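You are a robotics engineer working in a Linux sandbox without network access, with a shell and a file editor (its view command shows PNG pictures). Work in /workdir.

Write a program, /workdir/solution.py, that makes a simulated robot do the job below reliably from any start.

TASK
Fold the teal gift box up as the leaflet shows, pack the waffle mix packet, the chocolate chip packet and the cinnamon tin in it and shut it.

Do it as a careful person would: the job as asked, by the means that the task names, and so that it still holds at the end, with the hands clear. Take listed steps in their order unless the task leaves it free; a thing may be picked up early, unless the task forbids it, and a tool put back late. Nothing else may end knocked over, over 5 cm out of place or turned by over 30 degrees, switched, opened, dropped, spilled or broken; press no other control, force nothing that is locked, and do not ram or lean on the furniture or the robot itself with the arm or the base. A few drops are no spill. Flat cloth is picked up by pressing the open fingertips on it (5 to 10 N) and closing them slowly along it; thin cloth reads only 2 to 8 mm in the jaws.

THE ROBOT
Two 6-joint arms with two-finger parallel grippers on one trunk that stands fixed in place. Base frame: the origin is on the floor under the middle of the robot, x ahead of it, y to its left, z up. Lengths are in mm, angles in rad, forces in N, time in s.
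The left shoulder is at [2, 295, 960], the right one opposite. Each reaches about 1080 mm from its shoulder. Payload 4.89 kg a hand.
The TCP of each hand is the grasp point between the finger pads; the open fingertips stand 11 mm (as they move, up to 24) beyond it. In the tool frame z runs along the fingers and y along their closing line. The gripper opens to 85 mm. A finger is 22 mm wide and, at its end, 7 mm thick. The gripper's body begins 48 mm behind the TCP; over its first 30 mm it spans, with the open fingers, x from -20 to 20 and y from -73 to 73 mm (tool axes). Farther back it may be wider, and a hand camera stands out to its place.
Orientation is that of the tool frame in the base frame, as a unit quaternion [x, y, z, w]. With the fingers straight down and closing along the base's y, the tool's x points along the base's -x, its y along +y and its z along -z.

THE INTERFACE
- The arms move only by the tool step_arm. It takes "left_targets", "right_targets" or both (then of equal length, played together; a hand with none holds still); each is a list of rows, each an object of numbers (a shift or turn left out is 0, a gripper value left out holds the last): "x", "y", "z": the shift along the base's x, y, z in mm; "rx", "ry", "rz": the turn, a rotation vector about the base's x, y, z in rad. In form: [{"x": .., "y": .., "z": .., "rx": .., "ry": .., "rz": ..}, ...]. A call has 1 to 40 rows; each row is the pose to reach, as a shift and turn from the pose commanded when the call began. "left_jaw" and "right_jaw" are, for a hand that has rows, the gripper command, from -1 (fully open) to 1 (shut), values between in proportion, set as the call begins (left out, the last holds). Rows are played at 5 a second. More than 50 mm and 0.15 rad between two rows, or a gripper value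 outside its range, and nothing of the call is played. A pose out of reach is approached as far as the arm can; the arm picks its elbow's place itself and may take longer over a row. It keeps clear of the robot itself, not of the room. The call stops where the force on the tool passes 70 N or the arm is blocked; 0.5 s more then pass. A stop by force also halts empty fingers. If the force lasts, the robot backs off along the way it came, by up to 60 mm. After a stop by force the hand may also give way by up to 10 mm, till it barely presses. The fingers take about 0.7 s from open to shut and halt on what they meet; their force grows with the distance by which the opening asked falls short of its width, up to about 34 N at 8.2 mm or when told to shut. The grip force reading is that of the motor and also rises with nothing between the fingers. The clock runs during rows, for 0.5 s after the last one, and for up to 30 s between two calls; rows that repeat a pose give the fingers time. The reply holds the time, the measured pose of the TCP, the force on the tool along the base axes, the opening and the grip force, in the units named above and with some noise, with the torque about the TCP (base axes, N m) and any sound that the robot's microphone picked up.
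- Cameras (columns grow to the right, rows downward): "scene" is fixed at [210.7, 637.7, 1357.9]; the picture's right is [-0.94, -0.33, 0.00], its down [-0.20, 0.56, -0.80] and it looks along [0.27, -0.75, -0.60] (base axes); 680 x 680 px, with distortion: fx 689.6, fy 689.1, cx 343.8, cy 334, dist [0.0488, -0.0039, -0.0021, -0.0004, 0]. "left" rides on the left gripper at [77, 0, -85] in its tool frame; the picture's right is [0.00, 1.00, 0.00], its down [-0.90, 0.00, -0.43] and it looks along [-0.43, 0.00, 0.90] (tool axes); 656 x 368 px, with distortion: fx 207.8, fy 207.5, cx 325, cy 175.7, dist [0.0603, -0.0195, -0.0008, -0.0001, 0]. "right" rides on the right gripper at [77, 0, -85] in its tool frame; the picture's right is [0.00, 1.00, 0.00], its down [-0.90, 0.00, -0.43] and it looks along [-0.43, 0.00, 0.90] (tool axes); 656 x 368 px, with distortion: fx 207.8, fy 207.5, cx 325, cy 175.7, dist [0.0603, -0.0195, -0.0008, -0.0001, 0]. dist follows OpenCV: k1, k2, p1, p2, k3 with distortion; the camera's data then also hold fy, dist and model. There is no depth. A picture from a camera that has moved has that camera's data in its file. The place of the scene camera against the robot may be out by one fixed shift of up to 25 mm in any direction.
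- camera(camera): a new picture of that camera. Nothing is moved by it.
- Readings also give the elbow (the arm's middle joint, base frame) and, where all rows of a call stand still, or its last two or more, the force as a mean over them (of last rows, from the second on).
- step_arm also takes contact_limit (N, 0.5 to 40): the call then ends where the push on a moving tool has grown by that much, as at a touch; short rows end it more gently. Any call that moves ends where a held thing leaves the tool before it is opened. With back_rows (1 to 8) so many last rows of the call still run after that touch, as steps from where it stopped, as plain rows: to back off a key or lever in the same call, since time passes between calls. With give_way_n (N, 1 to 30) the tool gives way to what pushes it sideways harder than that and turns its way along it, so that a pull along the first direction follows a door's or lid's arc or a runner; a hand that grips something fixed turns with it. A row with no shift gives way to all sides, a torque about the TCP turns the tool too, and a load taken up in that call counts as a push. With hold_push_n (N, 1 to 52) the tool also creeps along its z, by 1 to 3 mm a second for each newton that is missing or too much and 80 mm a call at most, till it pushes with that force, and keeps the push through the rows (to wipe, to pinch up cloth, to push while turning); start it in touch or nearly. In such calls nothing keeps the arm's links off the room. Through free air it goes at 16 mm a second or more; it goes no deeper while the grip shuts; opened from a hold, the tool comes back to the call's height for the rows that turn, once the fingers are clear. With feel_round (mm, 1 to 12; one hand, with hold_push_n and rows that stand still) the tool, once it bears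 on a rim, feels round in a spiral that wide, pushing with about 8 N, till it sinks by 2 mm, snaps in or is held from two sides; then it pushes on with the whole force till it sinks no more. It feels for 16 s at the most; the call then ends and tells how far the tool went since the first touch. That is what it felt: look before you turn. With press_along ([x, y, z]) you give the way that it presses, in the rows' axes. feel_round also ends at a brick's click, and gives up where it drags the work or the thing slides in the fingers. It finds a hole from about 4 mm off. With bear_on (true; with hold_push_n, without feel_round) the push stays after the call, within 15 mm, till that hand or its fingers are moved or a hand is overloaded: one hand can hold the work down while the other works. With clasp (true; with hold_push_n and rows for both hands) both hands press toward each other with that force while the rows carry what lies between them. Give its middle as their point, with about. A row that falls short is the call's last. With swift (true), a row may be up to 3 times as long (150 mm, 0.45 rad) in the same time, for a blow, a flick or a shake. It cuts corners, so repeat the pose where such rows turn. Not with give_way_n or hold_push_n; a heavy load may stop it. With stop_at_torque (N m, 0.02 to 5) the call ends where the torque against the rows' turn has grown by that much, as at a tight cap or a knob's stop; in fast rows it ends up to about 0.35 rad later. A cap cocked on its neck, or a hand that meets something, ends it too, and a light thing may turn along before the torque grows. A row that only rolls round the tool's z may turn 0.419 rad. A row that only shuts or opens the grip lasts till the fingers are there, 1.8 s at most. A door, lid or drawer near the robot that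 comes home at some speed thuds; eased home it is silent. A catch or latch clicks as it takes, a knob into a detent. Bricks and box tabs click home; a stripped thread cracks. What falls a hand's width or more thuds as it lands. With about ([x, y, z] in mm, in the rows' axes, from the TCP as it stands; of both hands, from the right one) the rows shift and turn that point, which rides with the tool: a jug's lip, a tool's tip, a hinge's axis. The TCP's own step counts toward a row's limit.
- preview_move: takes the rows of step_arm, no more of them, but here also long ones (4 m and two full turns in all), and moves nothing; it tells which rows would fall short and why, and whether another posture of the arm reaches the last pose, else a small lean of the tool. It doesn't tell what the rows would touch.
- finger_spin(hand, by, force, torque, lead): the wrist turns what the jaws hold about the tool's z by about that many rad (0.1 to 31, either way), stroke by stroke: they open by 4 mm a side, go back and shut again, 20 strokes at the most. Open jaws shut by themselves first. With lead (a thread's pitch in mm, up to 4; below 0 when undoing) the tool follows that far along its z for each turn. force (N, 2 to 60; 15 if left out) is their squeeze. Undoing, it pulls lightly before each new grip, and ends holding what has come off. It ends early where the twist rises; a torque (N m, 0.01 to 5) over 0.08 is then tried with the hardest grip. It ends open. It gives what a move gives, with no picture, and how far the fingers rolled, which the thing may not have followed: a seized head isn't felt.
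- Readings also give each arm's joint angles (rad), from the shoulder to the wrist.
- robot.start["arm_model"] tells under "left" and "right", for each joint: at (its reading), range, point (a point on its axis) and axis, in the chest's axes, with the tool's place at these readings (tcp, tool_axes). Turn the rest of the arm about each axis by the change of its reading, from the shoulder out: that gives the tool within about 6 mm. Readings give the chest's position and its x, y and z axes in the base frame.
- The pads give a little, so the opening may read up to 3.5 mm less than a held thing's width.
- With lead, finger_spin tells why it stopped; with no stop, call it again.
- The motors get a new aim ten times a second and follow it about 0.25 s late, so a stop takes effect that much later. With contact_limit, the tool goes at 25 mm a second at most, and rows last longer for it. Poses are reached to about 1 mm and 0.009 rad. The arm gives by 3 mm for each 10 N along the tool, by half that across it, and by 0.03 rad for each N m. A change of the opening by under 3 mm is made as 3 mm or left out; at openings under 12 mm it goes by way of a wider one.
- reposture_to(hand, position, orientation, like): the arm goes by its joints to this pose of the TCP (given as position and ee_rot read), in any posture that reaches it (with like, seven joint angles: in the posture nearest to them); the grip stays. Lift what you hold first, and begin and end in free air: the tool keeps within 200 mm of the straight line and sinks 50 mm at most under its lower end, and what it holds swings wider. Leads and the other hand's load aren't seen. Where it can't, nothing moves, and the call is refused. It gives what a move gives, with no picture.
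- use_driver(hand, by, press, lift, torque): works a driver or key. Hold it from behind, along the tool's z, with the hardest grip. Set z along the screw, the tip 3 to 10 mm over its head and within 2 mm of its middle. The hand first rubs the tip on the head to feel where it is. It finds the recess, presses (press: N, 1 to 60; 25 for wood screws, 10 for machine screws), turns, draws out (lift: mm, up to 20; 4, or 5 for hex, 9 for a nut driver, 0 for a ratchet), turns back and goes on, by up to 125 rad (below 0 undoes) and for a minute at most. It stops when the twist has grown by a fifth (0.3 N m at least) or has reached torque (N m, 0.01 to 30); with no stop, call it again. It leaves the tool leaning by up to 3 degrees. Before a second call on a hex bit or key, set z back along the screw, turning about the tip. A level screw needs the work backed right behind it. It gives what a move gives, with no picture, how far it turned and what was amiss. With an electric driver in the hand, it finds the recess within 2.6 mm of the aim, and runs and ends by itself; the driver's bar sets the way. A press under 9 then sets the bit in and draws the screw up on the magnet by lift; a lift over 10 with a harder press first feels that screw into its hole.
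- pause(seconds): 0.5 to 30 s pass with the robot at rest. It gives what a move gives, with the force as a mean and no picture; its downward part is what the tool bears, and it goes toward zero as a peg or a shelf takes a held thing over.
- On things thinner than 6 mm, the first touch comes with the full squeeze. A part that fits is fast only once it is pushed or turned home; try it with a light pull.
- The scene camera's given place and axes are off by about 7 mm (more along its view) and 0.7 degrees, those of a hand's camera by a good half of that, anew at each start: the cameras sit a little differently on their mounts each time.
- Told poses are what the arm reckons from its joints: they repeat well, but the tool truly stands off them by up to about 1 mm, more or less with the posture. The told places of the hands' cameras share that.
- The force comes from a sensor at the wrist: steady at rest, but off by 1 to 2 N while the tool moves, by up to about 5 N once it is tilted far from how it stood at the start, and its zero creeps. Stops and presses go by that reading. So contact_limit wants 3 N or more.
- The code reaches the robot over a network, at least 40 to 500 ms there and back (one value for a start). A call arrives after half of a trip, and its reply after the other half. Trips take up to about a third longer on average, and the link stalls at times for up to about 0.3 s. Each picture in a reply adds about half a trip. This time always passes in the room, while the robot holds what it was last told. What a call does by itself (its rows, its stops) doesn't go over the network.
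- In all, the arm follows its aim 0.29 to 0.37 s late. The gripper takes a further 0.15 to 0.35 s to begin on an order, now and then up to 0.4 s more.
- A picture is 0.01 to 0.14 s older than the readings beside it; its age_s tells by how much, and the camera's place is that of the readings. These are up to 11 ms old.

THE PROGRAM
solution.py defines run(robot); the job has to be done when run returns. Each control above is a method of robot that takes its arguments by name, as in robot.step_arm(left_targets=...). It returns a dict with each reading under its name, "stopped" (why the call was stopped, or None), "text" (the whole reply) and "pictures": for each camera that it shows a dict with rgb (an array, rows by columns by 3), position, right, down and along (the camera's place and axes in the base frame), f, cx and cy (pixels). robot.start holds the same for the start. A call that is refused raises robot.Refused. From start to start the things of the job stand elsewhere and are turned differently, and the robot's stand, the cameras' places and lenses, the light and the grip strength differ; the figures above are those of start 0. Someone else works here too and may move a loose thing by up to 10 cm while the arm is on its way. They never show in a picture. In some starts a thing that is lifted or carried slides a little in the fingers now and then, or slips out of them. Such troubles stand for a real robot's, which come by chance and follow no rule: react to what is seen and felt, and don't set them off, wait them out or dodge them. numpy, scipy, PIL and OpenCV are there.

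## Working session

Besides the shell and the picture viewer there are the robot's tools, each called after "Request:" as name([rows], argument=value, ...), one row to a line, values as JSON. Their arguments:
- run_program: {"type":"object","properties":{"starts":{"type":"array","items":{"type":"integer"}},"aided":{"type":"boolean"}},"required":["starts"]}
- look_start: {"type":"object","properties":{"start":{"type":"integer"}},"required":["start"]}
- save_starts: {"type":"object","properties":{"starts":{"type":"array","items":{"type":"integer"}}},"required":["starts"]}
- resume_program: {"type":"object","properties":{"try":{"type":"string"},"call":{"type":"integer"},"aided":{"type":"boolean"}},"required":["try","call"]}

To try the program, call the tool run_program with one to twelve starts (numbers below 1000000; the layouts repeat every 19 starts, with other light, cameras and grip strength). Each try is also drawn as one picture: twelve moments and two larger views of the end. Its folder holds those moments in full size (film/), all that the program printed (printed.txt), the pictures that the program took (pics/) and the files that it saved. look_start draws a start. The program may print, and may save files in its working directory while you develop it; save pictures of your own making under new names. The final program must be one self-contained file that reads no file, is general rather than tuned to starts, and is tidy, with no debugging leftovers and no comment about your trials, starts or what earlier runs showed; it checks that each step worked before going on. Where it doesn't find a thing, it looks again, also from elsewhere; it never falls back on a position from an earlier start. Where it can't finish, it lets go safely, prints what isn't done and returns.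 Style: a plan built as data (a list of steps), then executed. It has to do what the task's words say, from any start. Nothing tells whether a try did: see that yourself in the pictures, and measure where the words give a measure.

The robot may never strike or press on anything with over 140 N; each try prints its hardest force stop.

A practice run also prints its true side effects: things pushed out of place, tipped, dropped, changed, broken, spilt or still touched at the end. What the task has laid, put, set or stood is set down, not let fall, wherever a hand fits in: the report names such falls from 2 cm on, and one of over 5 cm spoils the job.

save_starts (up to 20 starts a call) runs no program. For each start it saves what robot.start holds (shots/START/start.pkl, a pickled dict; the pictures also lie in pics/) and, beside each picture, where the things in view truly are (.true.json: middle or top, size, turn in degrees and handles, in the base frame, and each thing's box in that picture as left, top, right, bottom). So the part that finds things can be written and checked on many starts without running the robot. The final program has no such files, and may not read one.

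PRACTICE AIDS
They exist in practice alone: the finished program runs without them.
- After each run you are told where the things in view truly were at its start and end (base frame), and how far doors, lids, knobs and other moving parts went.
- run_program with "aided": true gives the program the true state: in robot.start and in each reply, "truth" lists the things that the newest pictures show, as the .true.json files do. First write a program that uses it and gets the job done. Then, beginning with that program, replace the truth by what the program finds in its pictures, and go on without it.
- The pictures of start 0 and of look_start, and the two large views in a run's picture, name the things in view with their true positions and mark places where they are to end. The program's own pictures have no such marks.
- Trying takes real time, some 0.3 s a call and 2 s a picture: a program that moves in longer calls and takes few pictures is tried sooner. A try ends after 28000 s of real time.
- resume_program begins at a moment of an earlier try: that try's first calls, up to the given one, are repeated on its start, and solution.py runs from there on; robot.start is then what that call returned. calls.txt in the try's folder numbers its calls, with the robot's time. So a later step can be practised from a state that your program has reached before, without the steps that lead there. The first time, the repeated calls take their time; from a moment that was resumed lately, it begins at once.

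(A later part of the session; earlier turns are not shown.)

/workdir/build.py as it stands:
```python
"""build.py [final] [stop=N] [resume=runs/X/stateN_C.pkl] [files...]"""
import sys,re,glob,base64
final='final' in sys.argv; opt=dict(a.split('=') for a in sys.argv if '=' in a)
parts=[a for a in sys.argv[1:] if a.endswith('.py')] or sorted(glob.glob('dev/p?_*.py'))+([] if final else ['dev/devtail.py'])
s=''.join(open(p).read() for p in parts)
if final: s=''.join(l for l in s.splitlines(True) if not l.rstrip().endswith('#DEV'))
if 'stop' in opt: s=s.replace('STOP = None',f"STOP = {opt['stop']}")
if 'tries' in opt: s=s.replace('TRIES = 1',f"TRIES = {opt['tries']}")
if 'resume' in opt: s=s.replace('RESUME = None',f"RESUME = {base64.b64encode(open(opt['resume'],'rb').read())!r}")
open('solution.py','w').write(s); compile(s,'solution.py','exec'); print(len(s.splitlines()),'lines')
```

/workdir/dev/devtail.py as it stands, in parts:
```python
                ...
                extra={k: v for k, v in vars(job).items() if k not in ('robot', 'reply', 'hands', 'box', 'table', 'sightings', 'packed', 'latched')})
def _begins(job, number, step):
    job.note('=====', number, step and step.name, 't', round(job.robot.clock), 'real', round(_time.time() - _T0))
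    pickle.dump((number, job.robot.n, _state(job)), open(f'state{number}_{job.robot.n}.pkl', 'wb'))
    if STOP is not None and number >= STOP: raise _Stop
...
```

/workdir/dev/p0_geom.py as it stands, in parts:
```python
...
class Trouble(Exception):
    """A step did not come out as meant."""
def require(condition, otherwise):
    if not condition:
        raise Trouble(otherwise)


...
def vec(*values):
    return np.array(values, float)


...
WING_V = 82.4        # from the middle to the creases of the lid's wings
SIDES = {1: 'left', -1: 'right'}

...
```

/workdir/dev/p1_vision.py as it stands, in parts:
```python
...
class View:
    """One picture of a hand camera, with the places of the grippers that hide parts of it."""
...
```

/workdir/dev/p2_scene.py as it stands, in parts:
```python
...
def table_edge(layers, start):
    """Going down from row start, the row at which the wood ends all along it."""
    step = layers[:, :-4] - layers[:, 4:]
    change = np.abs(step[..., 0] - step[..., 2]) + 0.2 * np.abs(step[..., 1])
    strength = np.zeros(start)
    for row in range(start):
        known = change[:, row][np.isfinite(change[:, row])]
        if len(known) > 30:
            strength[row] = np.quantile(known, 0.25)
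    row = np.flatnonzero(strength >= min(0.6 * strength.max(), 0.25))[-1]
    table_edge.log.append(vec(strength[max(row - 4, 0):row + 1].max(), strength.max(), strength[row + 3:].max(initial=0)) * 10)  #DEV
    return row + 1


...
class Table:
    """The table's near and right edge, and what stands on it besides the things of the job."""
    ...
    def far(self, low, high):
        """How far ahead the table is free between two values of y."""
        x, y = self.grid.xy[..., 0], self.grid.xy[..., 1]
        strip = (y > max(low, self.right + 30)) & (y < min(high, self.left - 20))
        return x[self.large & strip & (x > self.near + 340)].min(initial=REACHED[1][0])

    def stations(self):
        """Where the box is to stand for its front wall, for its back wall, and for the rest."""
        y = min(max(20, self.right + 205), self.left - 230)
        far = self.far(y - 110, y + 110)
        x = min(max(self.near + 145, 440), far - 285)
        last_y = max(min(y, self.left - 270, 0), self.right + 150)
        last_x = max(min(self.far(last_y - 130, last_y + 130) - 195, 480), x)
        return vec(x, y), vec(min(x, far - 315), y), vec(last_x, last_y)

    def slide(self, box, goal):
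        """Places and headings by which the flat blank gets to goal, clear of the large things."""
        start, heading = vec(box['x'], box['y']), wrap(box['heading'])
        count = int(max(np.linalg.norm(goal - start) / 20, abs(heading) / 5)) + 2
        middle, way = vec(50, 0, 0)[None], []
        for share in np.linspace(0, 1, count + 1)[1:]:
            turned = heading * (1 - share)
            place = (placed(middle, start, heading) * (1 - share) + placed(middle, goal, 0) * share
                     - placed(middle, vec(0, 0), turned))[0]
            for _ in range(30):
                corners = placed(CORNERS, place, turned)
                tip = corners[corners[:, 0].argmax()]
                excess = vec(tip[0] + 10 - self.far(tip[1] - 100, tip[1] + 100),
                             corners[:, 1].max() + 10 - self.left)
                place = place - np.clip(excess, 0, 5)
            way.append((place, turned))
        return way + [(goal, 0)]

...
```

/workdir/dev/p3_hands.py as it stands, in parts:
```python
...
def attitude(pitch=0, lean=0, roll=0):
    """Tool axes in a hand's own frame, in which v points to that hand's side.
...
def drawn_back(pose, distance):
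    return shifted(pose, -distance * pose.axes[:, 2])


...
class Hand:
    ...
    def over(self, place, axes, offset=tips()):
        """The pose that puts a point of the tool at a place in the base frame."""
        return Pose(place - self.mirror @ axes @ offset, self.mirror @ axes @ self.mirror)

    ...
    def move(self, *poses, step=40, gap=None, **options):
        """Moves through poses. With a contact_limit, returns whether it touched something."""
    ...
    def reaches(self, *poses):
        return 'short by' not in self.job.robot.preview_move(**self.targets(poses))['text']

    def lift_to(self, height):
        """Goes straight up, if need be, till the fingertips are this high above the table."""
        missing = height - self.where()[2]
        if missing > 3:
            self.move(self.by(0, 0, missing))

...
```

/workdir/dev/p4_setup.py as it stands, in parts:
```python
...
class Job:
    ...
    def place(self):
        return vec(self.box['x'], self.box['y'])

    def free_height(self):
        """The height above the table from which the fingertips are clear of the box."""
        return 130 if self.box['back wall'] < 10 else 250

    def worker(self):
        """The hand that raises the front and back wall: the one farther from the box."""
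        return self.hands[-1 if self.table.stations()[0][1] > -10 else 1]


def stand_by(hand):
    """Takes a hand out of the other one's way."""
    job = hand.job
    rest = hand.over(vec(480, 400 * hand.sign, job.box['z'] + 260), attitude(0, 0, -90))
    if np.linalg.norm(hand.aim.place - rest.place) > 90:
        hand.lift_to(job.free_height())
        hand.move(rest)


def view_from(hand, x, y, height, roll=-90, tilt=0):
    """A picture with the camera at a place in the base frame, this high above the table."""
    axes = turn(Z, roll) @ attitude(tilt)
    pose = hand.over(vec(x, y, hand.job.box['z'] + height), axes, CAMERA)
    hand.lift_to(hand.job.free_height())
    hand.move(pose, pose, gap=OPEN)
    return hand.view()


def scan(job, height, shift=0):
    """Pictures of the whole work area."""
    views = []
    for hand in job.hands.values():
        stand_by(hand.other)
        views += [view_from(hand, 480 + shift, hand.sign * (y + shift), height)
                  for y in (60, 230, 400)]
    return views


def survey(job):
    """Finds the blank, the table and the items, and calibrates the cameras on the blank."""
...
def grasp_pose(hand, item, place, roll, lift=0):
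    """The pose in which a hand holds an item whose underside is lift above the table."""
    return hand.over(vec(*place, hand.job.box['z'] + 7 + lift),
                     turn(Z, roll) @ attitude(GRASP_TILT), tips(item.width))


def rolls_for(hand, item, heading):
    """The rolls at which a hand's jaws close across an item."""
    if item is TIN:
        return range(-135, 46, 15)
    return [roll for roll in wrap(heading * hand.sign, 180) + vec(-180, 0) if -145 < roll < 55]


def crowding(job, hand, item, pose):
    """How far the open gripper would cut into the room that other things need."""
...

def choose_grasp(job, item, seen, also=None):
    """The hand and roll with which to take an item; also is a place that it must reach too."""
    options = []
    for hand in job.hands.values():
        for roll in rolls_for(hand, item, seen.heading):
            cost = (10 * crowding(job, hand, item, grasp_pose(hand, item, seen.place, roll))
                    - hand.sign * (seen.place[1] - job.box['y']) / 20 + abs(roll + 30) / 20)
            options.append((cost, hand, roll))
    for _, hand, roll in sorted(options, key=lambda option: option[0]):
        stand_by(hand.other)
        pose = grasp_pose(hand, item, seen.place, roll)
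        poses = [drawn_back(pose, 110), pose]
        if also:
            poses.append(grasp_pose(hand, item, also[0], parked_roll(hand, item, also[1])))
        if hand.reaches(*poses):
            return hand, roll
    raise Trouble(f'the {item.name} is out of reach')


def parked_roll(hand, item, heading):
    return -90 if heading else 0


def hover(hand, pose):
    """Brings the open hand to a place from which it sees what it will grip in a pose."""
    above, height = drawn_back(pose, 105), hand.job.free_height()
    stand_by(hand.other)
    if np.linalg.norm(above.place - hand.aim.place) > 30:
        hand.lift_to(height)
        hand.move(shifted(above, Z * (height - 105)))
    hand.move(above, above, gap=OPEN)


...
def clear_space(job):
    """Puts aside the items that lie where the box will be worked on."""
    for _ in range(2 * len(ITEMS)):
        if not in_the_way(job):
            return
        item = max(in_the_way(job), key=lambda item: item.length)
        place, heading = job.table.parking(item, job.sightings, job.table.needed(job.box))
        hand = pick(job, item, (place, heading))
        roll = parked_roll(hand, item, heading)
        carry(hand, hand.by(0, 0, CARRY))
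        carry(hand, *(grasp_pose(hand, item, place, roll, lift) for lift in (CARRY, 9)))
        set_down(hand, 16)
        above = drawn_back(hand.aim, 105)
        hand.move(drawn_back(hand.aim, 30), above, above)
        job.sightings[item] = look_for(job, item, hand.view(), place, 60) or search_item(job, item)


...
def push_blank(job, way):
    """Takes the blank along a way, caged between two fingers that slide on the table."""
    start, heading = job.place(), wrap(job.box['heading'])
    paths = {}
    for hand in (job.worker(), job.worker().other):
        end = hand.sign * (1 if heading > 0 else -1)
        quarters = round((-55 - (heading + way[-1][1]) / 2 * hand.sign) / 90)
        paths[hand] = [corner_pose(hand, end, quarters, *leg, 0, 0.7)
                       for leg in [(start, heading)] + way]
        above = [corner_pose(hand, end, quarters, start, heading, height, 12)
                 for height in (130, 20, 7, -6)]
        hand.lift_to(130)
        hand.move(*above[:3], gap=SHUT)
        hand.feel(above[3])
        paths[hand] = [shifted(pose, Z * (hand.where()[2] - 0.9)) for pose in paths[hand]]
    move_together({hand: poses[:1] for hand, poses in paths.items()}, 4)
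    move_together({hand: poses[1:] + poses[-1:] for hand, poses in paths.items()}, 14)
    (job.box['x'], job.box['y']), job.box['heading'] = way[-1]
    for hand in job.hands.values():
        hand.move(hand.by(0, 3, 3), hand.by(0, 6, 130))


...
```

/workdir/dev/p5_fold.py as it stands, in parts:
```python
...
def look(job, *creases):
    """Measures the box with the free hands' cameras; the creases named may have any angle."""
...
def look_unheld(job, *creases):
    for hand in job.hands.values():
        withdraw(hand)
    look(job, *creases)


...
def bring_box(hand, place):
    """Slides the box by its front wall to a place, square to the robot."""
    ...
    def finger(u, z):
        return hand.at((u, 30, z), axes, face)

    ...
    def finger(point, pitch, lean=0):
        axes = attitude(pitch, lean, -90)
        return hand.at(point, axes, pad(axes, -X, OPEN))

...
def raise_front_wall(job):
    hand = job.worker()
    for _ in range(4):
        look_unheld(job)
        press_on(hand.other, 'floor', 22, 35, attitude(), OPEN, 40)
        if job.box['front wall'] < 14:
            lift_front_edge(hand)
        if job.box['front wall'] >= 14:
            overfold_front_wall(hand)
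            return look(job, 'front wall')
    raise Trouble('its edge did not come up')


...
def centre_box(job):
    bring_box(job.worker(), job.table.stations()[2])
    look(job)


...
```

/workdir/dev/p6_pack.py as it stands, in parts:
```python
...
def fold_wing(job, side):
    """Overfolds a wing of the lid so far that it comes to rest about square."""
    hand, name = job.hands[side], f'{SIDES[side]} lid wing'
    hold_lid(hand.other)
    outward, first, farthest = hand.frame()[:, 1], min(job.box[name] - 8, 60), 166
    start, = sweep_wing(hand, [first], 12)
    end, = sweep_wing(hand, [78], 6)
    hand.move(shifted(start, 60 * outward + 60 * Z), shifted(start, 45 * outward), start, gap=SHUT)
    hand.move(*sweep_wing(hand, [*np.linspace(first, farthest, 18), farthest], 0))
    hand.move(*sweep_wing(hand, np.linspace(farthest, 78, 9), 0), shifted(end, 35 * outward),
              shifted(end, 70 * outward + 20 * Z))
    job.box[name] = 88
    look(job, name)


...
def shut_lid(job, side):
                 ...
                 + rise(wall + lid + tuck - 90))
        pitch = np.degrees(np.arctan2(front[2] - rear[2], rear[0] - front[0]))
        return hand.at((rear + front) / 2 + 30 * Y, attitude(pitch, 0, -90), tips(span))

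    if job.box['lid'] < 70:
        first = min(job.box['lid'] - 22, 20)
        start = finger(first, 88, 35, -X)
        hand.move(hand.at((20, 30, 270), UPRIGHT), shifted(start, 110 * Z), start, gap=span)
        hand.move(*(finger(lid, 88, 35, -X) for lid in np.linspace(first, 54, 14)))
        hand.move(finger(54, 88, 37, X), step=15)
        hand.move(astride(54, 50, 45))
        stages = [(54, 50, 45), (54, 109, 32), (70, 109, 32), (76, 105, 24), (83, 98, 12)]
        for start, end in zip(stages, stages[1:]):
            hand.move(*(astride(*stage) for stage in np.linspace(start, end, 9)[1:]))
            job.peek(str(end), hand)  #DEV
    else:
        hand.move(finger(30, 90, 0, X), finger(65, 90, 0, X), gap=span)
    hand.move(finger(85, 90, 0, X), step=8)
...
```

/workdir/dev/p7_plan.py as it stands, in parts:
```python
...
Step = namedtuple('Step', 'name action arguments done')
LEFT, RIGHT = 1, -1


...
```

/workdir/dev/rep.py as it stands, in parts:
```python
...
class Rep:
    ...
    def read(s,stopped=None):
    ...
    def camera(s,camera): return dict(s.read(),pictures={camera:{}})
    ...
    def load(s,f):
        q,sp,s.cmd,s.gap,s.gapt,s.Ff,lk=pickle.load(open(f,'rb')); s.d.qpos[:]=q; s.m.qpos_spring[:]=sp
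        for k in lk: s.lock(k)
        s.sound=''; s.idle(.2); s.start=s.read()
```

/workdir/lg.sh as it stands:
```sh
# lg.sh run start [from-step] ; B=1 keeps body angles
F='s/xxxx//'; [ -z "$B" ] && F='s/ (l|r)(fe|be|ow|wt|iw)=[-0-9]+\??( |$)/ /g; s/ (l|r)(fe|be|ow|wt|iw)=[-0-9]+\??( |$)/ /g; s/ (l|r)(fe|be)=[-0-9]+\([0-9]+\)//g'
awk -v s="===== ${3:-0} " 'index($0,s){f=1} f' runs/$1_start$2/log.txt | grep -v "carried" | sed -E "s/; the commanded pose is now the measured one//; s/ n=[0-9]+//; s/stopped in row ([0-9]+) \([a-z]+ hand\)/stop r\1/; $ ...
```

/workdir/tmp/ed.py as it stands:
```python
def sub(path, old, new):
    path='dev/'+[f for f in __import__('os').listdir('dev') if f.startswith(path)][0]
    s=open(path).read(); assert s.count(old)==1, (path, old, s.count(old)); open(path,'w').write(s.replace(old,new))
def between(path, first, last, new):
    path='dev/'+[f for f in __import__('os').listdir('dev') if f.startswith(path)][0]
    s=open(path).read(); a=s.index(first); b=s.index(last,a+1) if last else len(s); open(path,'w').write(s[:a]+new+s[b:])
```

View /workdir/tmp/m.png

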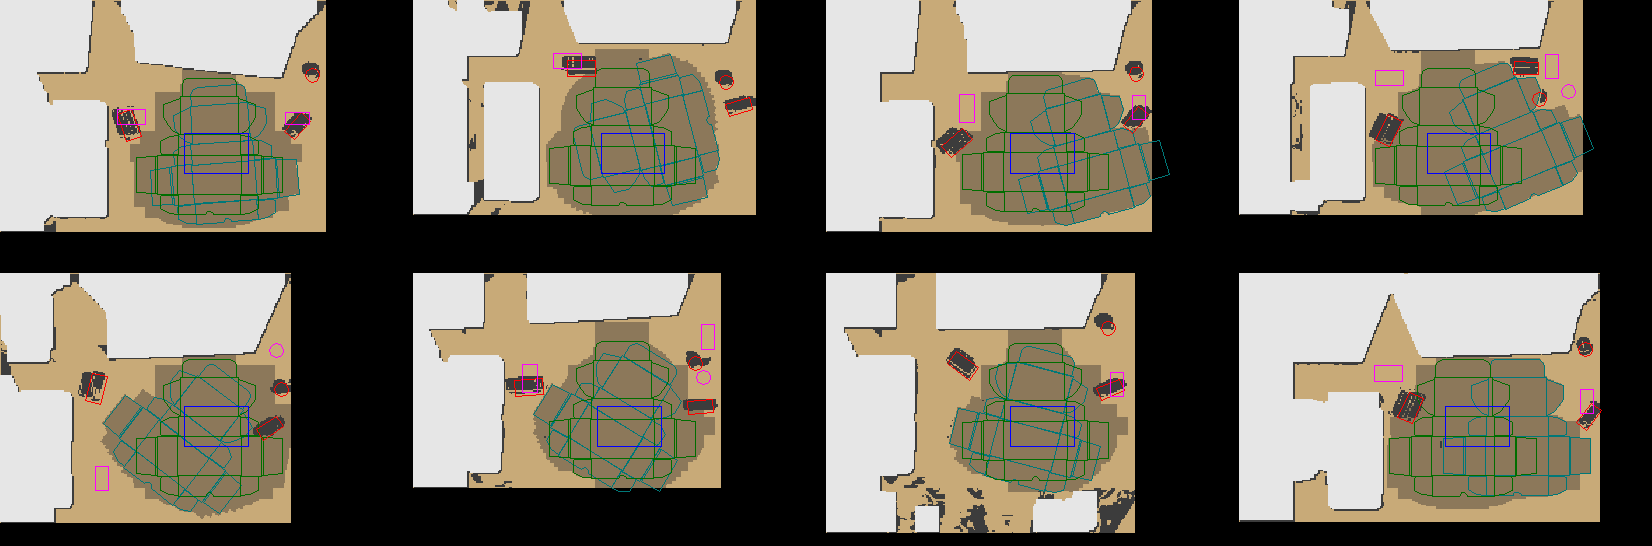

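```bash
cd /workdir && cat > tmp/edge.py <<'E'
import sys; exec(open('dev/tv.py').read())
_te=table_edge
def table_edge(layers,start):
    r=_te(layers,start); step=layers[:, :-4] - layers[:, 4:]
    for nm,change in (('old',np.abs(step[..., 0] - step[..., 2]) + 0.2 * np.abs(step[..., 1])),('lum',np.abs(step[...,1]))):
        s=np.array([np.quantile(k,.25) if len(k:=change[:,i][np.isfinite(change[:,i])])>30 else 0 for i in range(start)])
        pk=[i for i in range(start) if s[i]==s[max(i-4,0):i+5].max() and s[i]>0]; pk=sorted(pk,key=lambda i:-s[i])[:4]
        out.append(nm+' '+' '.join(f'{i}:{s[i]*100:.0f}' for i in pk))
    out.append(f'-> {r} |'); return r
table_edge.log=[]; _te.log=[]
ims=[]
for d in sys.argv[1:]:
    D=pickle.load(open(d+'/survey.pkl','rb')); V=[]; out=[]
    for s in D['views']:
        v=View.__new__(View); vars(v).update(s); v.rgb=v.rgb.astype(np.float32); V.append(v)
    t=Table(V,D['box']); print(d[-7:],*out)
    if d.endswith('43'): cv2.imwrite('tmp/m.png',np.hstack([V[i].rgb[...,::-1] for i in (0,4,6)]))
E
python3 tmp/edge.py runs/047_start* runs/041_start*
```

```text
start21 old 26:46 5:36 16:4 41:2 lum 6:56 26:32 55:4 41:4 -> 28 | old 59:46 49:2 29:2 79:2 lum 59:36 85:2 49:2 30:1 -> 61 |
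start35 old 39:45 5:38 27:5 99:4 lum 5:54 38:36 25:5 67:4 -> 40 | old 47:52 35:3 27:3 18:2 lum 47:31 35:2 73:2 58:2 -> 49 |
start38 old 6:47 25:45 40:3 55:2 lum 6:52 27:35 40:3 51:3 -> 28 | old 58:40 68:2 44:2 36:2 lum 59:23 69:2 27:2 39:1 -> 61 |
start39 old 6:46 39:44 25:4 68:2 lum 5:51 39:48 24:4 51:3 -> 40 | old 46:39 38:3 27:2 16:2 lum 47:24 38:3 28:2 53:2 -> 48 |
start41 old 14:55 5:34 28:3 61:3 lum 5:81 14:37 51:5 61:4 -> 15 | old 84:54 25:6 38:4 49:3 lum 84:40 23:5 109:2 30:2 -> 86 |
start42 old 5:46 38:27 27:5 63:3 lum 5:45 38:35 27:5 16:5 -> 40 | old 72:51 33:4 52:2 46:2 lum 71:36 34:3 28:2 97:1 -> 74 |
start43 old 6:49 38:20 27:5 67:4 lum 5:42 39:27 27:5 15:4 -> 8 | old 72:47 131:5 139:4 37:3 lum 72:29 131:5 28:3 138:3 -> 73 |
start44 old 13:54 5:28 27:2 43:2 lum 5:83 13:28 42:3 62:2 -> 16 | old 34:49 23:3 11:2 5:2 lum 34:33 44:3 53:2 23:2 -> 36 |
start21 old 26:46 5:36 41:2 54:2 lum 6:56 26:32 41:4 54:3 -> 28 | old 59:46 49:2 28:2 33:2 lum 59:35 85:2 28:2 49:2 -> 61 |
start35 old 39:45 5:38 27:5 99:3 lum 5:53 39:37 28:5 67:4 -> 40 | old 47:52 28:3 35:2 16:2 lum 47:32 74:2 33:2 55:2 -> 49 |
start37 old 6:44 39:43 27:6 18:3 lum 5:49 38:28 28:7 12:6 -> 40 | old 72:50 54:3 61:3 30:2 lum 73:26 114:4 60:3 80:2 -> 74 |[ WARN:0@1.624] global loadsave.cpp:1063 imwrite_ Unsupported depth image for selected encoder is fallbacked to CV_8U.
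```

View /workdir/tmp/m.png

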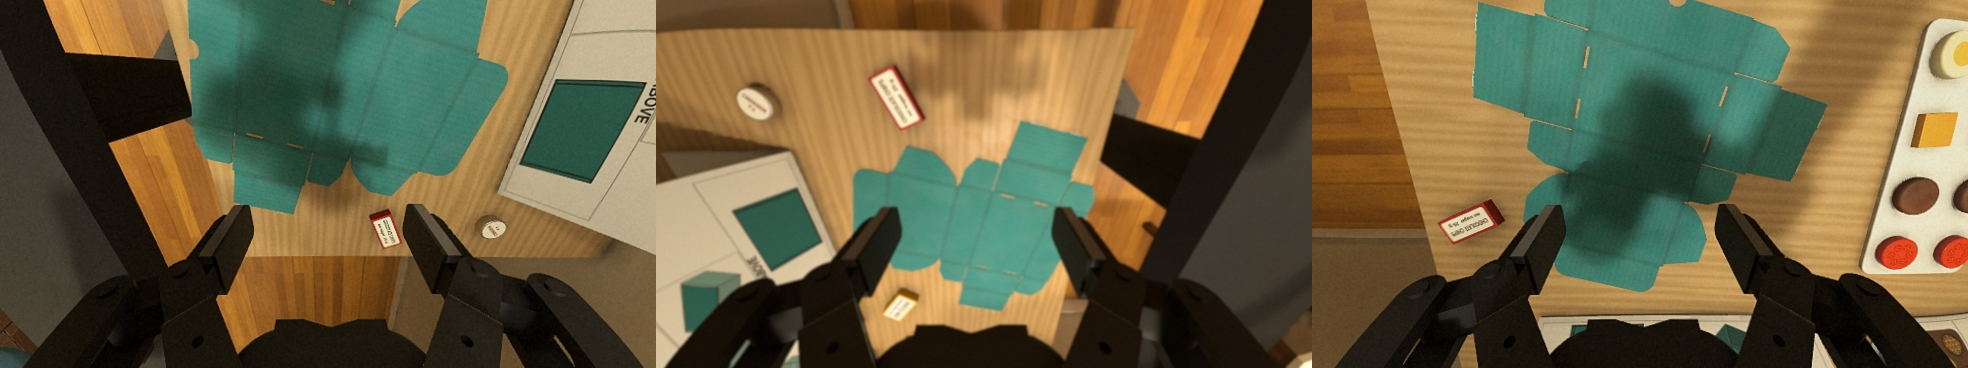

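```bash
cd /workdir && cat > tmp/leaf.py <<'E'
import pickle,glob,re,sys,numpy as np
for d in sys.argv[1:]:
    fs=sorted(glob.glob(d+'/look*.pkl'),key=lambda f:int(re.findall(r'look(\d+)',f)[0]))
    last=None; out=[]
    for f in [d+'/survey.pkl']+fs:
        t=pickle.load(open(f,'rb'))['truth'].get('gift box leaflet')
        if t and (t['centre'],t['yaw'])!=last: last=(t['centre'],t['yaw']); out.append(f"{f.split('/')[-1]} {last}"); sz=t['size']
    print(d[-7:],sz,*out)
E
python3 tmp/leaf.py runs/047_start*; grep -E "=====" runs/047_start38/log.txt | head -7; W=160 sh lg.sh 047 38 4 | head -10
```

```text
start21 [420.0, 193.0, 265.0] survey.pkl ([801.0, 7.0, 873.0], -96.0)
start35 [420.0, 193.0, 265.0] survey.pkl ([880.0, -72.0, 873.0], -90.0)
start38 [420.0, 193.0, 265.0] survey.pkl ([799.0, 3.0, 873.0], -89.0) look412.pkl ([803.0, 4.0, 873.0], -88.0)
start39 [420.0, 193.0, 265.0] survey.pkl ([864.0, -31.0, 873.0], -88.0)
start41 [420.0, 193.0, 265.0] survey.pkl ([766.0, 102.0, 873.0], -87.0)
start42 [420.0, 193.0, 265.0] survey.pkl ([871.0, 76.0, 873.0], -87.0)
start43 [420.0, 193.0, 265.0] survey.pkl ([846.0, 89.0, 873.0], -89.0)
start44 [420.0, 193.0, 265.0] survey.pkl ([770.0, -116.0, 873.0], -89.0)
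[0] ===== 0 find the box and the items t 0 real 0
[26] ===== 1 clear the work space t 69 real 146
[57] ===== 2 lay the flat box ready t 141 real 237
[71] ===== 3 raise the front wall t 174 real 303
[100] ===== 4 raise the back wall t 232 real 418
[136] ===== 5 bring the box between the hands t 304 real 589
[149] ===== 6 fold the left back ear in t 324 real 624
[100] ===== 4 raise the back wall t 232 real 418
[105] LOOK left right [425.7 16.9 -0.5] err [-0.3 -1.1 0.5] 0.98 fw=75 
[108] pinched front wall 2.0 15.9 [-0.4 0.5 1.1]
[127] lid held at 87.9 [ 2.9 -0.9 5. ]
[128] # right [-43.1 49.4 108. ] F [-4.9 -3.7 13.6]
[136] LOOK right [397.4 18.9 -0.2] err [ 0.4 -1.1 -0.2] 0.98 fw=75 bw=72? lid=3? 
[136] ===== 5 bring the box between the hands t 304 real 589
[137] # left stop r3: the held thing left the tool [ -1.5 177.9 56.3] F [-0.2 0.5 -0.7]
[142] LOOK left right [397.1 19.4 -0.3] err [ 0.1 -0.6 -0.3] 0.97 fw=76? bw=72? lid=2 
[145] pinched front wall 2.0 16.7 [-0.2 -0. 0.9]
```

```bash
cd /workdir && python3 - <<'E'
import pickle,glob,re
for d in ('runs/047_start38','runs/047_start21'):
    fs=sorted(glob.glob(d+'/look*.pkl'),key=lambda f:int(re.findall(r'look(\d+)',f)[0]))
    print([(re.findall(r'look(\d+)',f)[0],pickle.load(open(f,'rb'))['truth']['gift box leaflet']['centre'][0]) for f in fs if 'gift box leaflet' in pickle.load(open(f,'rb'))['truth']])
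E
grep -E "=====|  #" runs/047_start38/log.txt | tail -14 | cut -c1-150
```

```text
[('412', 803.0)]
[]
[231] ===== 11 fold and lock the left wall t 483 real 994
[249]   # left stopped in row 5 (left hand): the held thing left the tool; the commanded pose is now the measured one [14.8 87.3 22.9] F [-2.7  0.  -0
[252]   # left heard: click, click [27.4 88.6 25.9] F [-4.1 -0.3 -0.8]
[257] ===== 12 pack the waffle mix packet t 538 real 1109
[287] ===== 13 pack the chocolate chip packet t 598 real 1186
[314] ===== 14 pack the cinnamon tin t 650 real 1250
[337] ===== 15 fold the left wing t 693 real 1297
[352] ===== 16 fold the right wing t 725 real 1382
[370] ===== 17 fold the tuck flap t 762 real 1465
[383] ===== 18 shut the lid t 787 real 1537
[400]   # left stopped in row 4 (left hand): the held thing left the tool; the commanded pose is now the measured one [-45.4  29.8  61.9] F [ 0.3 -0.9
[407] ===== 19 take the hands away t 823 real 1644
[408]   # right stopped in row 3 (right hand): the held thing left the tool; the commanded pose is now the measured one [-13.3  92.1 129.1] F [-0.2  0
[412] ===== 20 None t 828 real 1652
```

```bash
cd /workdir && python3 - <<'E'
exec(open('tmp/ed.py').read())
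sub('p2','min(0.6 * strength.max(), 0.25)','min(0.6 * strength.max(), 0.12)')
sub('p2',"440), far - 285)","440), far - 300)")
sub('p2',"min(x, far - 315)","min(x, far - 330)")
sub('p2',"tip[0] + 10 - self.far","tip[0] + 22 - self.far")
sub('p2',"self.far(last_y - 130, last_y + 130) - 195, 480)","self.far(last_y - 130, last_y + 130) - 210, 475)")
between('p4','    def worker(self):','def stand_by','''
''')
between('p4','def stand_by','def view_from','''def stand_by(hand, *places):
    """Takes a hand out of the way of the other one, which is to work at some places."""
    job = hand.job
    aside = max([400] + [hand.sign * place[1] + 300 for place in places])
    rest = hand.over(vec(480, aside * hand.sign, job.box['z'] + 260), attitude(0, 0, -90))
    short = hand.sign * (rest.place[1] - hand.aim.place[1])
    if short > 20 or hand.aim.place[2] < rest.place[2] - 60:
        hand.lift_to(job.free_height())
        hand.move(rest)


''')
between('p4','def choose_grasp','def parked_roll','''def choose_grasp(job, item, seen, also=None):
    """The hand and roll with which to take an item; also is a place that it must reach too."""
    places = [seen.place] + ([also[0]] if also else [])
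    leftward = np.mean([place[1] for place in places]) - job.box['y']
    options = []
    for hand in job.hands.values():
        for roll in rolls_for(hand, item, seen.heading):
            cost = (10 * crowding(job, hand, item, grasp_pose(hand, item, seen.place, roll))
                    - hand.sign * leftward / 20 + abs(roll + 30) / 20)
            options.append((cost, hand, roll))
    for _, hand, roll in sorted(options, key=lambda option: option[0]):
        stand_by(hand.other, *places)
        pose = grasp_pose(hand, item, seen.place, roll)
        poses = [drawn_back(pose, 110), pose]
        if also:
            parked = grasp_pose(hand, item, also[0], parked_roll(hand, item, also[1]))
            poses += [parked, drawn_back(parked, 110)]
        if hand.reaches(*poses):
            return hand, roll
    raise Trouble(f'the {item.name} is out of reach')


''')
sub('p4',"    stand_by(hand.other)\n    if np.linalg.norm(above.place","    if np.linalg.norm(above.place")
sub('p4',"def parked_roll(hand, item, heading):\n    return -90 if heading else 0\n\n\n","")
s=open('dev/p4_setup.py').read()
s=s.replace("parked_roll(hand, item, also[1])","-also[1]").replace("        roll = parked_roll(hand, item, heading)\n","").replace("grasp_pose(hand, item, place, roll, lift) for","grasp_pose(hand, item, place, -heading, lift) for")
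s=s.replace("for hand in (job.worker(), job.worker().other):","for hand in (job.hands[RIGHT], job.hands[LEFT]):").replace("job.worker()","job.hands[RIGHT]")
open('dev/p4_setup.py','w').write(s)
sub('p7',"LEFT, RIGHT = 1, -1\n","")
sub('p0',"SIDES = {1: 'left', -1: 'right'}","LEFT, RIGHT = 1, -1\nSIDES = {LEFT: 'left', RIGHT: 'right'}")
sub('p5',"""    hand = job.worker()
    for _ in range(4):
        look_unheld(job)
""","""    for side in (RIGHT, RIGHT, RIGHT, LEFT):
        hand = job.hands[side]
        look_unheld(job)
""")
sub('p5',"""    hand = job.worker()
    holder = hand.other
""","""    hand, holder = job.hands[RIGHT], job.hands[LEFT]
""")
sub('p5',"bring_box(job.worker(), job","bring_box(job.hands[RIGHT], job")
sub('p6',"min(job.box[name] - 8, 60), 166","min(job.box[name] - 8, 60), 166 if side > 0 else 173")
sub('p6',"[*np.linspace(first, farthest, 18), farthest], 0))","[*np.linspace(first, farthest, 18), *[farthest] * (18 if side > 0 else 1)], 0))")
sub('p6',"        hand.move(*(finger(lid, 88, 35, -X) for lid in np.linspace(first, 54, 14)))\n",
"""        swing = [finger(lid, 88, 35, -X) for lid in np.linspace(first, 54, 14)]
        require(not hand.move(*swing, contact_limit=5), 'a wing caught on the rim')
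""")
sub('devtail',"def _begins(job, number, step):\n","""_was = {}
def _begins(job, number, step):
    job.robot.camera(camera='scene')
    for k, t in job.robot.truth.items():
        if 'leaflet' in k or 'platter' in k or k == 'teal gift box':
            now = vec(*t['centre'][:2], t['yaw'])
            if k in _was and k != 'teal gift box' and np.abs(now - _was[k]).max() > 1: job.note('!!!!! MOVED', k, now - _was[k])
            _was[k] = now
    if number == 1: job.note('watching', list(_was))
""")
E
grep -n "worker" dev/p?_*.py; sed -n '/^class Job/,/^def view_from/p' dev/p4_setup.py | tail -22; python3 build.py resume=runs/047_start42/state12_282.pkl
```

```text
        self.clicks = 0

    def place(self):
        return vec(self.box['x'], self.box['y'])

    def free_height(self):
        """The height above the table from which the fingertips are clear of the box."""
        return 130 if self.box['back wall'] < 10 else 250


def stand_by(hand, *places):
    """Takes a hand out of the way of the other one, which is to work at some places."""
    job = hand.job
    aside = max([400] + [hand.sign * place[1] + 300 for place in places])
    rest = hand.over(vec(480, aside * hand.sign, job.box['z'] + 260), attitude(0, 0, -90))
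    short = hand.sign * (rest.place[1] - hand.aim.place[1])
    if short > 20 or hand.aim.place[2] < rest.place[2] - 60:
        hand.lift_to(job.free_height())
        hand.move(rest)


def view_from(hand, x, y, height, roll=-90, tilt=0):
2023 lines
```

Request:
resume_program(try="047_start42", call=282, aided=true)

```text
start 42: the program ran to its end; ended at 870 s after 164 calls; force stops 0; side effects: none; picture: runs/052_start42/film.png
truly, at the start (base frame, mm): teal gift box middle [449.0, 68.0, 741.0], turned -122.0 degrees; waffle mix packet middle [591.0, 287.0, 749.0], turned 94.0 degrees; teal gift box inside top [452.0, 66.0, 742.0], turned -122.0 degrees; chocolate chip packet middle [536.0, -203.0, 748.0], turned 94.0 degrees; cinnamon tin middle [659.0, -189.0, 748.0], turned -32.0 degrees; tomato slice middle [630.0, 390.0, 752.0], turned -87.0 degrees; sausage patty middle [548.0, 391.0, 753.0], turned -87.0 degrees; teal gift box right lid wing middle [540.0, -110.0, 741.0], turned to 0.0 degrees (shut 90.0, open 0.0); tomato slice middle [630.0, 473.0, 752.0], turned -98.0 degrees; teal gift box left inner wall middle [544.0, 223.0, 741.0], turned to 0.0 degrees (shut 90.0, open 0.0); teal gift box right back ear middle [461.0, -72.0, 741.0], turned to 0.0 degrees (shut 90.0, open 0.0); teal gift box left wall top middle [528.0, 197.0, 741.0], turned to 0.0 degrees (shut 90.0, open 0.0); sausage patty middle [548.0, 474.0, 753.0], turned -98.0 degrees; teal gift box lid middle [593.0, -20.0, 741.0], turned to -0.0 degrees (shut 90.0, open 0.0); teal gift box tuck flap middle [661.0, -63.0, 741.0], turned to -0.0 degrees (shut 90.0, open 0.0); filling platter middle [506.0, 432.0, 743.0], turned -90.0 degrees
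truly, at the end (base frame, mm): teal gift box left wall top middle [504.0, 89.0, 799.0], turned to 87.3 degrees (shut 90.0, open 0.0); teal gift box right wall top middle [496.0, -88.0, 799.0], turned to 85.7 degrees (shut 90.0, open 0.0); teal gift box left lid wing middle [503.0, 83.0, 775.0], turned to 89.0 degrees (shut 90.0, open 0.0); teal gift box right lid wing middle [495.0, -82.0, 775.0], turned to 89.0 degrees (shut 90.0, open 0.0); teal gift box left outer wall middle [505.0, 91.0, 770.0], turned to 89.6 degrees (shut 90.0, open 0.0); teal gift box left inner wall middle [504.0, 86.0, 771.0], turned to 92.7 degrees (shut 90.0, open 0.0); teal gift box right outer wall middle [496.0, -91.0, 770.0], turned to 89.5 degrees (shut 90.0, open 0.0); teal gift box right inner wall middle [496.0, -85.0, 771.0], turned to 93.6 degrees (shut 90.0, open 0.0); teal gift box lid middle [500.0, 0.0, 797.0], turned to 91.0 degrees (shut 90.0, open 0.0); teal gift box back wall middle [555.0, -2.0, 770.0], turned to 91.1 degrees (shut 90.0, open 0.0); teal gift box front wall middle [444.0, 3.0, 770.0], turned to 89.3 degrees (shut 90.0, open 0.0); teal gift box tuck flap middle [446.0, 3.0, 769.0], turned to 88.6 degrees (shut 90.0, open 0.0); sausage patty middle [548.0, 391.0, 753.0], turned -87.0 degrees; cheese square middle [464.0, 390.0, 751.0], turned -87.0 degrees; tomato slice middle [630.0, 390.0, 752.0], turned -87.0 degrees; gift box leaflet middle [871.0, 76.0, 873.0], turned -87.0 degrees
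truly, parts that move: teal gift box right lid wing turns from 90 (shut) to 0 (open) degrees: 0 at the start, 0 to 168.6 on the way, 89 at the end; teal gift box left inner wall turns from 90 (shut) to 0 (open) degrees: 0 at the start, 0 to 100.7 on the way, 92.7 at the end; teal gift box right back ear turns from 90 (shut) to 0 (open) degrees: 0 at the start, -1.2 to 164 on the way, 89.5 at the end; teal gift box left wall top turns from 90 (shut) to 0 (open) degrees: 0 at the start, -0.3 to 103.7 on the way, 87.3 at the end; teal gift box lid turns from 90 (shut) to 0 (open) degrees: -0 at the start, -24 to 91 on the way, 91 at the end; teal gift box tuck flap turns from 90 (shut) to 0 (open) degrees: -0 at the start, -2.5 to 112.8 on the way, 88.6 at the end; teal gift box left back ear turns from 90 (shut) to 0 (open) degrees: 0 at the start, -7.2 to 161.4 on the way, 89.5 at the end; teal gift box left outer wall turns from 90 (shut) to 0 (open) degrees: -0 at the start, -4.4 to 90.5 on the way, 89.6 at the end
```

```bash
cd /workdir && W=170 sh lg.sh 052 42 12 | grep -v -E "pinched|gripped" | sed -E 's/ (l|r)(ow|wt|iw)=[-0-9]+(\([0-9]+\)|\?)//g; s/LOOK.*\] //'
```

```text
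[283] ===== 12 pack the waffle mix packet t 567 real 2
[292] saw waff [626. 284.5] 0 score 0.78 err [-2. -0.5] 0 tilt 0
[300] 0.87 fw=89 bw=90 lid=-5 
[304] down [ 0.2 25.8 8.8] [-1.1 -0.2 -0.6] True
[313] saw waff [496.9 55.5] 174 score 0.51 err [-0.1 0.5] 0 tilt 0
[313] packed waffle mix packet [ 3.9 53.7] 0.5
[314] ===== 13 pack the chocolate chip packet t 625 real 80
[320] saw choc [ 736.5 -219.5] 0 score 0.74 err [-2.5 0.5] 0 tilt 0
[328] 0.98 fw=89 bw=90 lid=-5 lwt=90
[332] down [ 0.5 28. 9.3] [1.2 0.4 0.6] True
[341] saw choc [494.9 -55.5] -2 score 0.50 err [-0.1 0.5] 0 tilt 0
[341] packed chocolate chip packet [ 4. -55.3] 0.5
[342] ===== 14 pack the cinnamon tin t 680 real 161
[348] saw cinn [ 615.5 -212. ] 0 score 0.79 err [-0.5 1. ] 63 tilt 0
[356] 0.99 fw=90 bw=90 lid=-6 lwt=90
[360] down [0.3 3.7 8.8] [0.8 0.7 0.2] True
[365] saw cinn [496. -1.7] 0 score 1.16 err [-0. 3.3] -85 tilt 0
[365] packed cinnamon tin [ 0.4 -1. ] 1.2
[366] ===== 15 fold the left wing t 723 real 215
[369] 0.92 fw=89? bw=90 lid=-6
[381] 0.98 fw=90 bw=91 llw=87
[382] ===== 16 fold the right wing t 760 real 320
[388] 0.93 fw=89? bw=91 llw=88
[400] 0.99 fw=89 bw=89 lwt=89 llw=88 rlw=89
[401] ===== 17 fold the tuck flap t 798 real 423
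[414] 0.97 fw=90 bw=88 lid=-2 tf=54 lwt=89 llw=88 rlw=89
[415] ===== 18 shut the lid t 824 real 502
[422] peek (54, 109, 32) [-0.8 0.4 0.3] lid=49 tf=110 [-1.9 0.9 2.5]
[425] peek (70, 109, 32) [-0.8 0.4 0.3] lid=63 tf=113 [-2.2 -0.2 1.1]
[428] peek (76, 105, 24) [-0.8 0.4 0.3] lid=67 tf=111 [-2.6 -0.1 3.5]
[431] peek (83, 98, 12) [-0.8 0.4 0.3] lid=74 tf=109 [-2.4 -0.4 4.6]
[432] # left stop r3: the held thing left the tool [-43.5 30.5 63.5] F [-0.3 0.3 0.2]
[435] peek slid [-0.8 0.4 0.3] lid=81 tf=97 [-0.6 0.1 -0.7]
[436] pressed [-31.4 30.3 55.6] [-1.4 1.2 3. ]
[439] 0.99 fw=91 bw=91 lid=90 tf=90 lwt=89 llw=88 rlw=89
[440] ===== 19 take the hands away t 861 real 617
[441] # right stop r3: the held thing left the tool [-13.6 91.9 129.7] F [ 1. -0.1 -0.7]
[445] 0.85 fw=89 bw=91 lid=135(91) tf=90 lwt=89 llw=88 rlw=89
[446] ===== 20 None t 867 real 627
```

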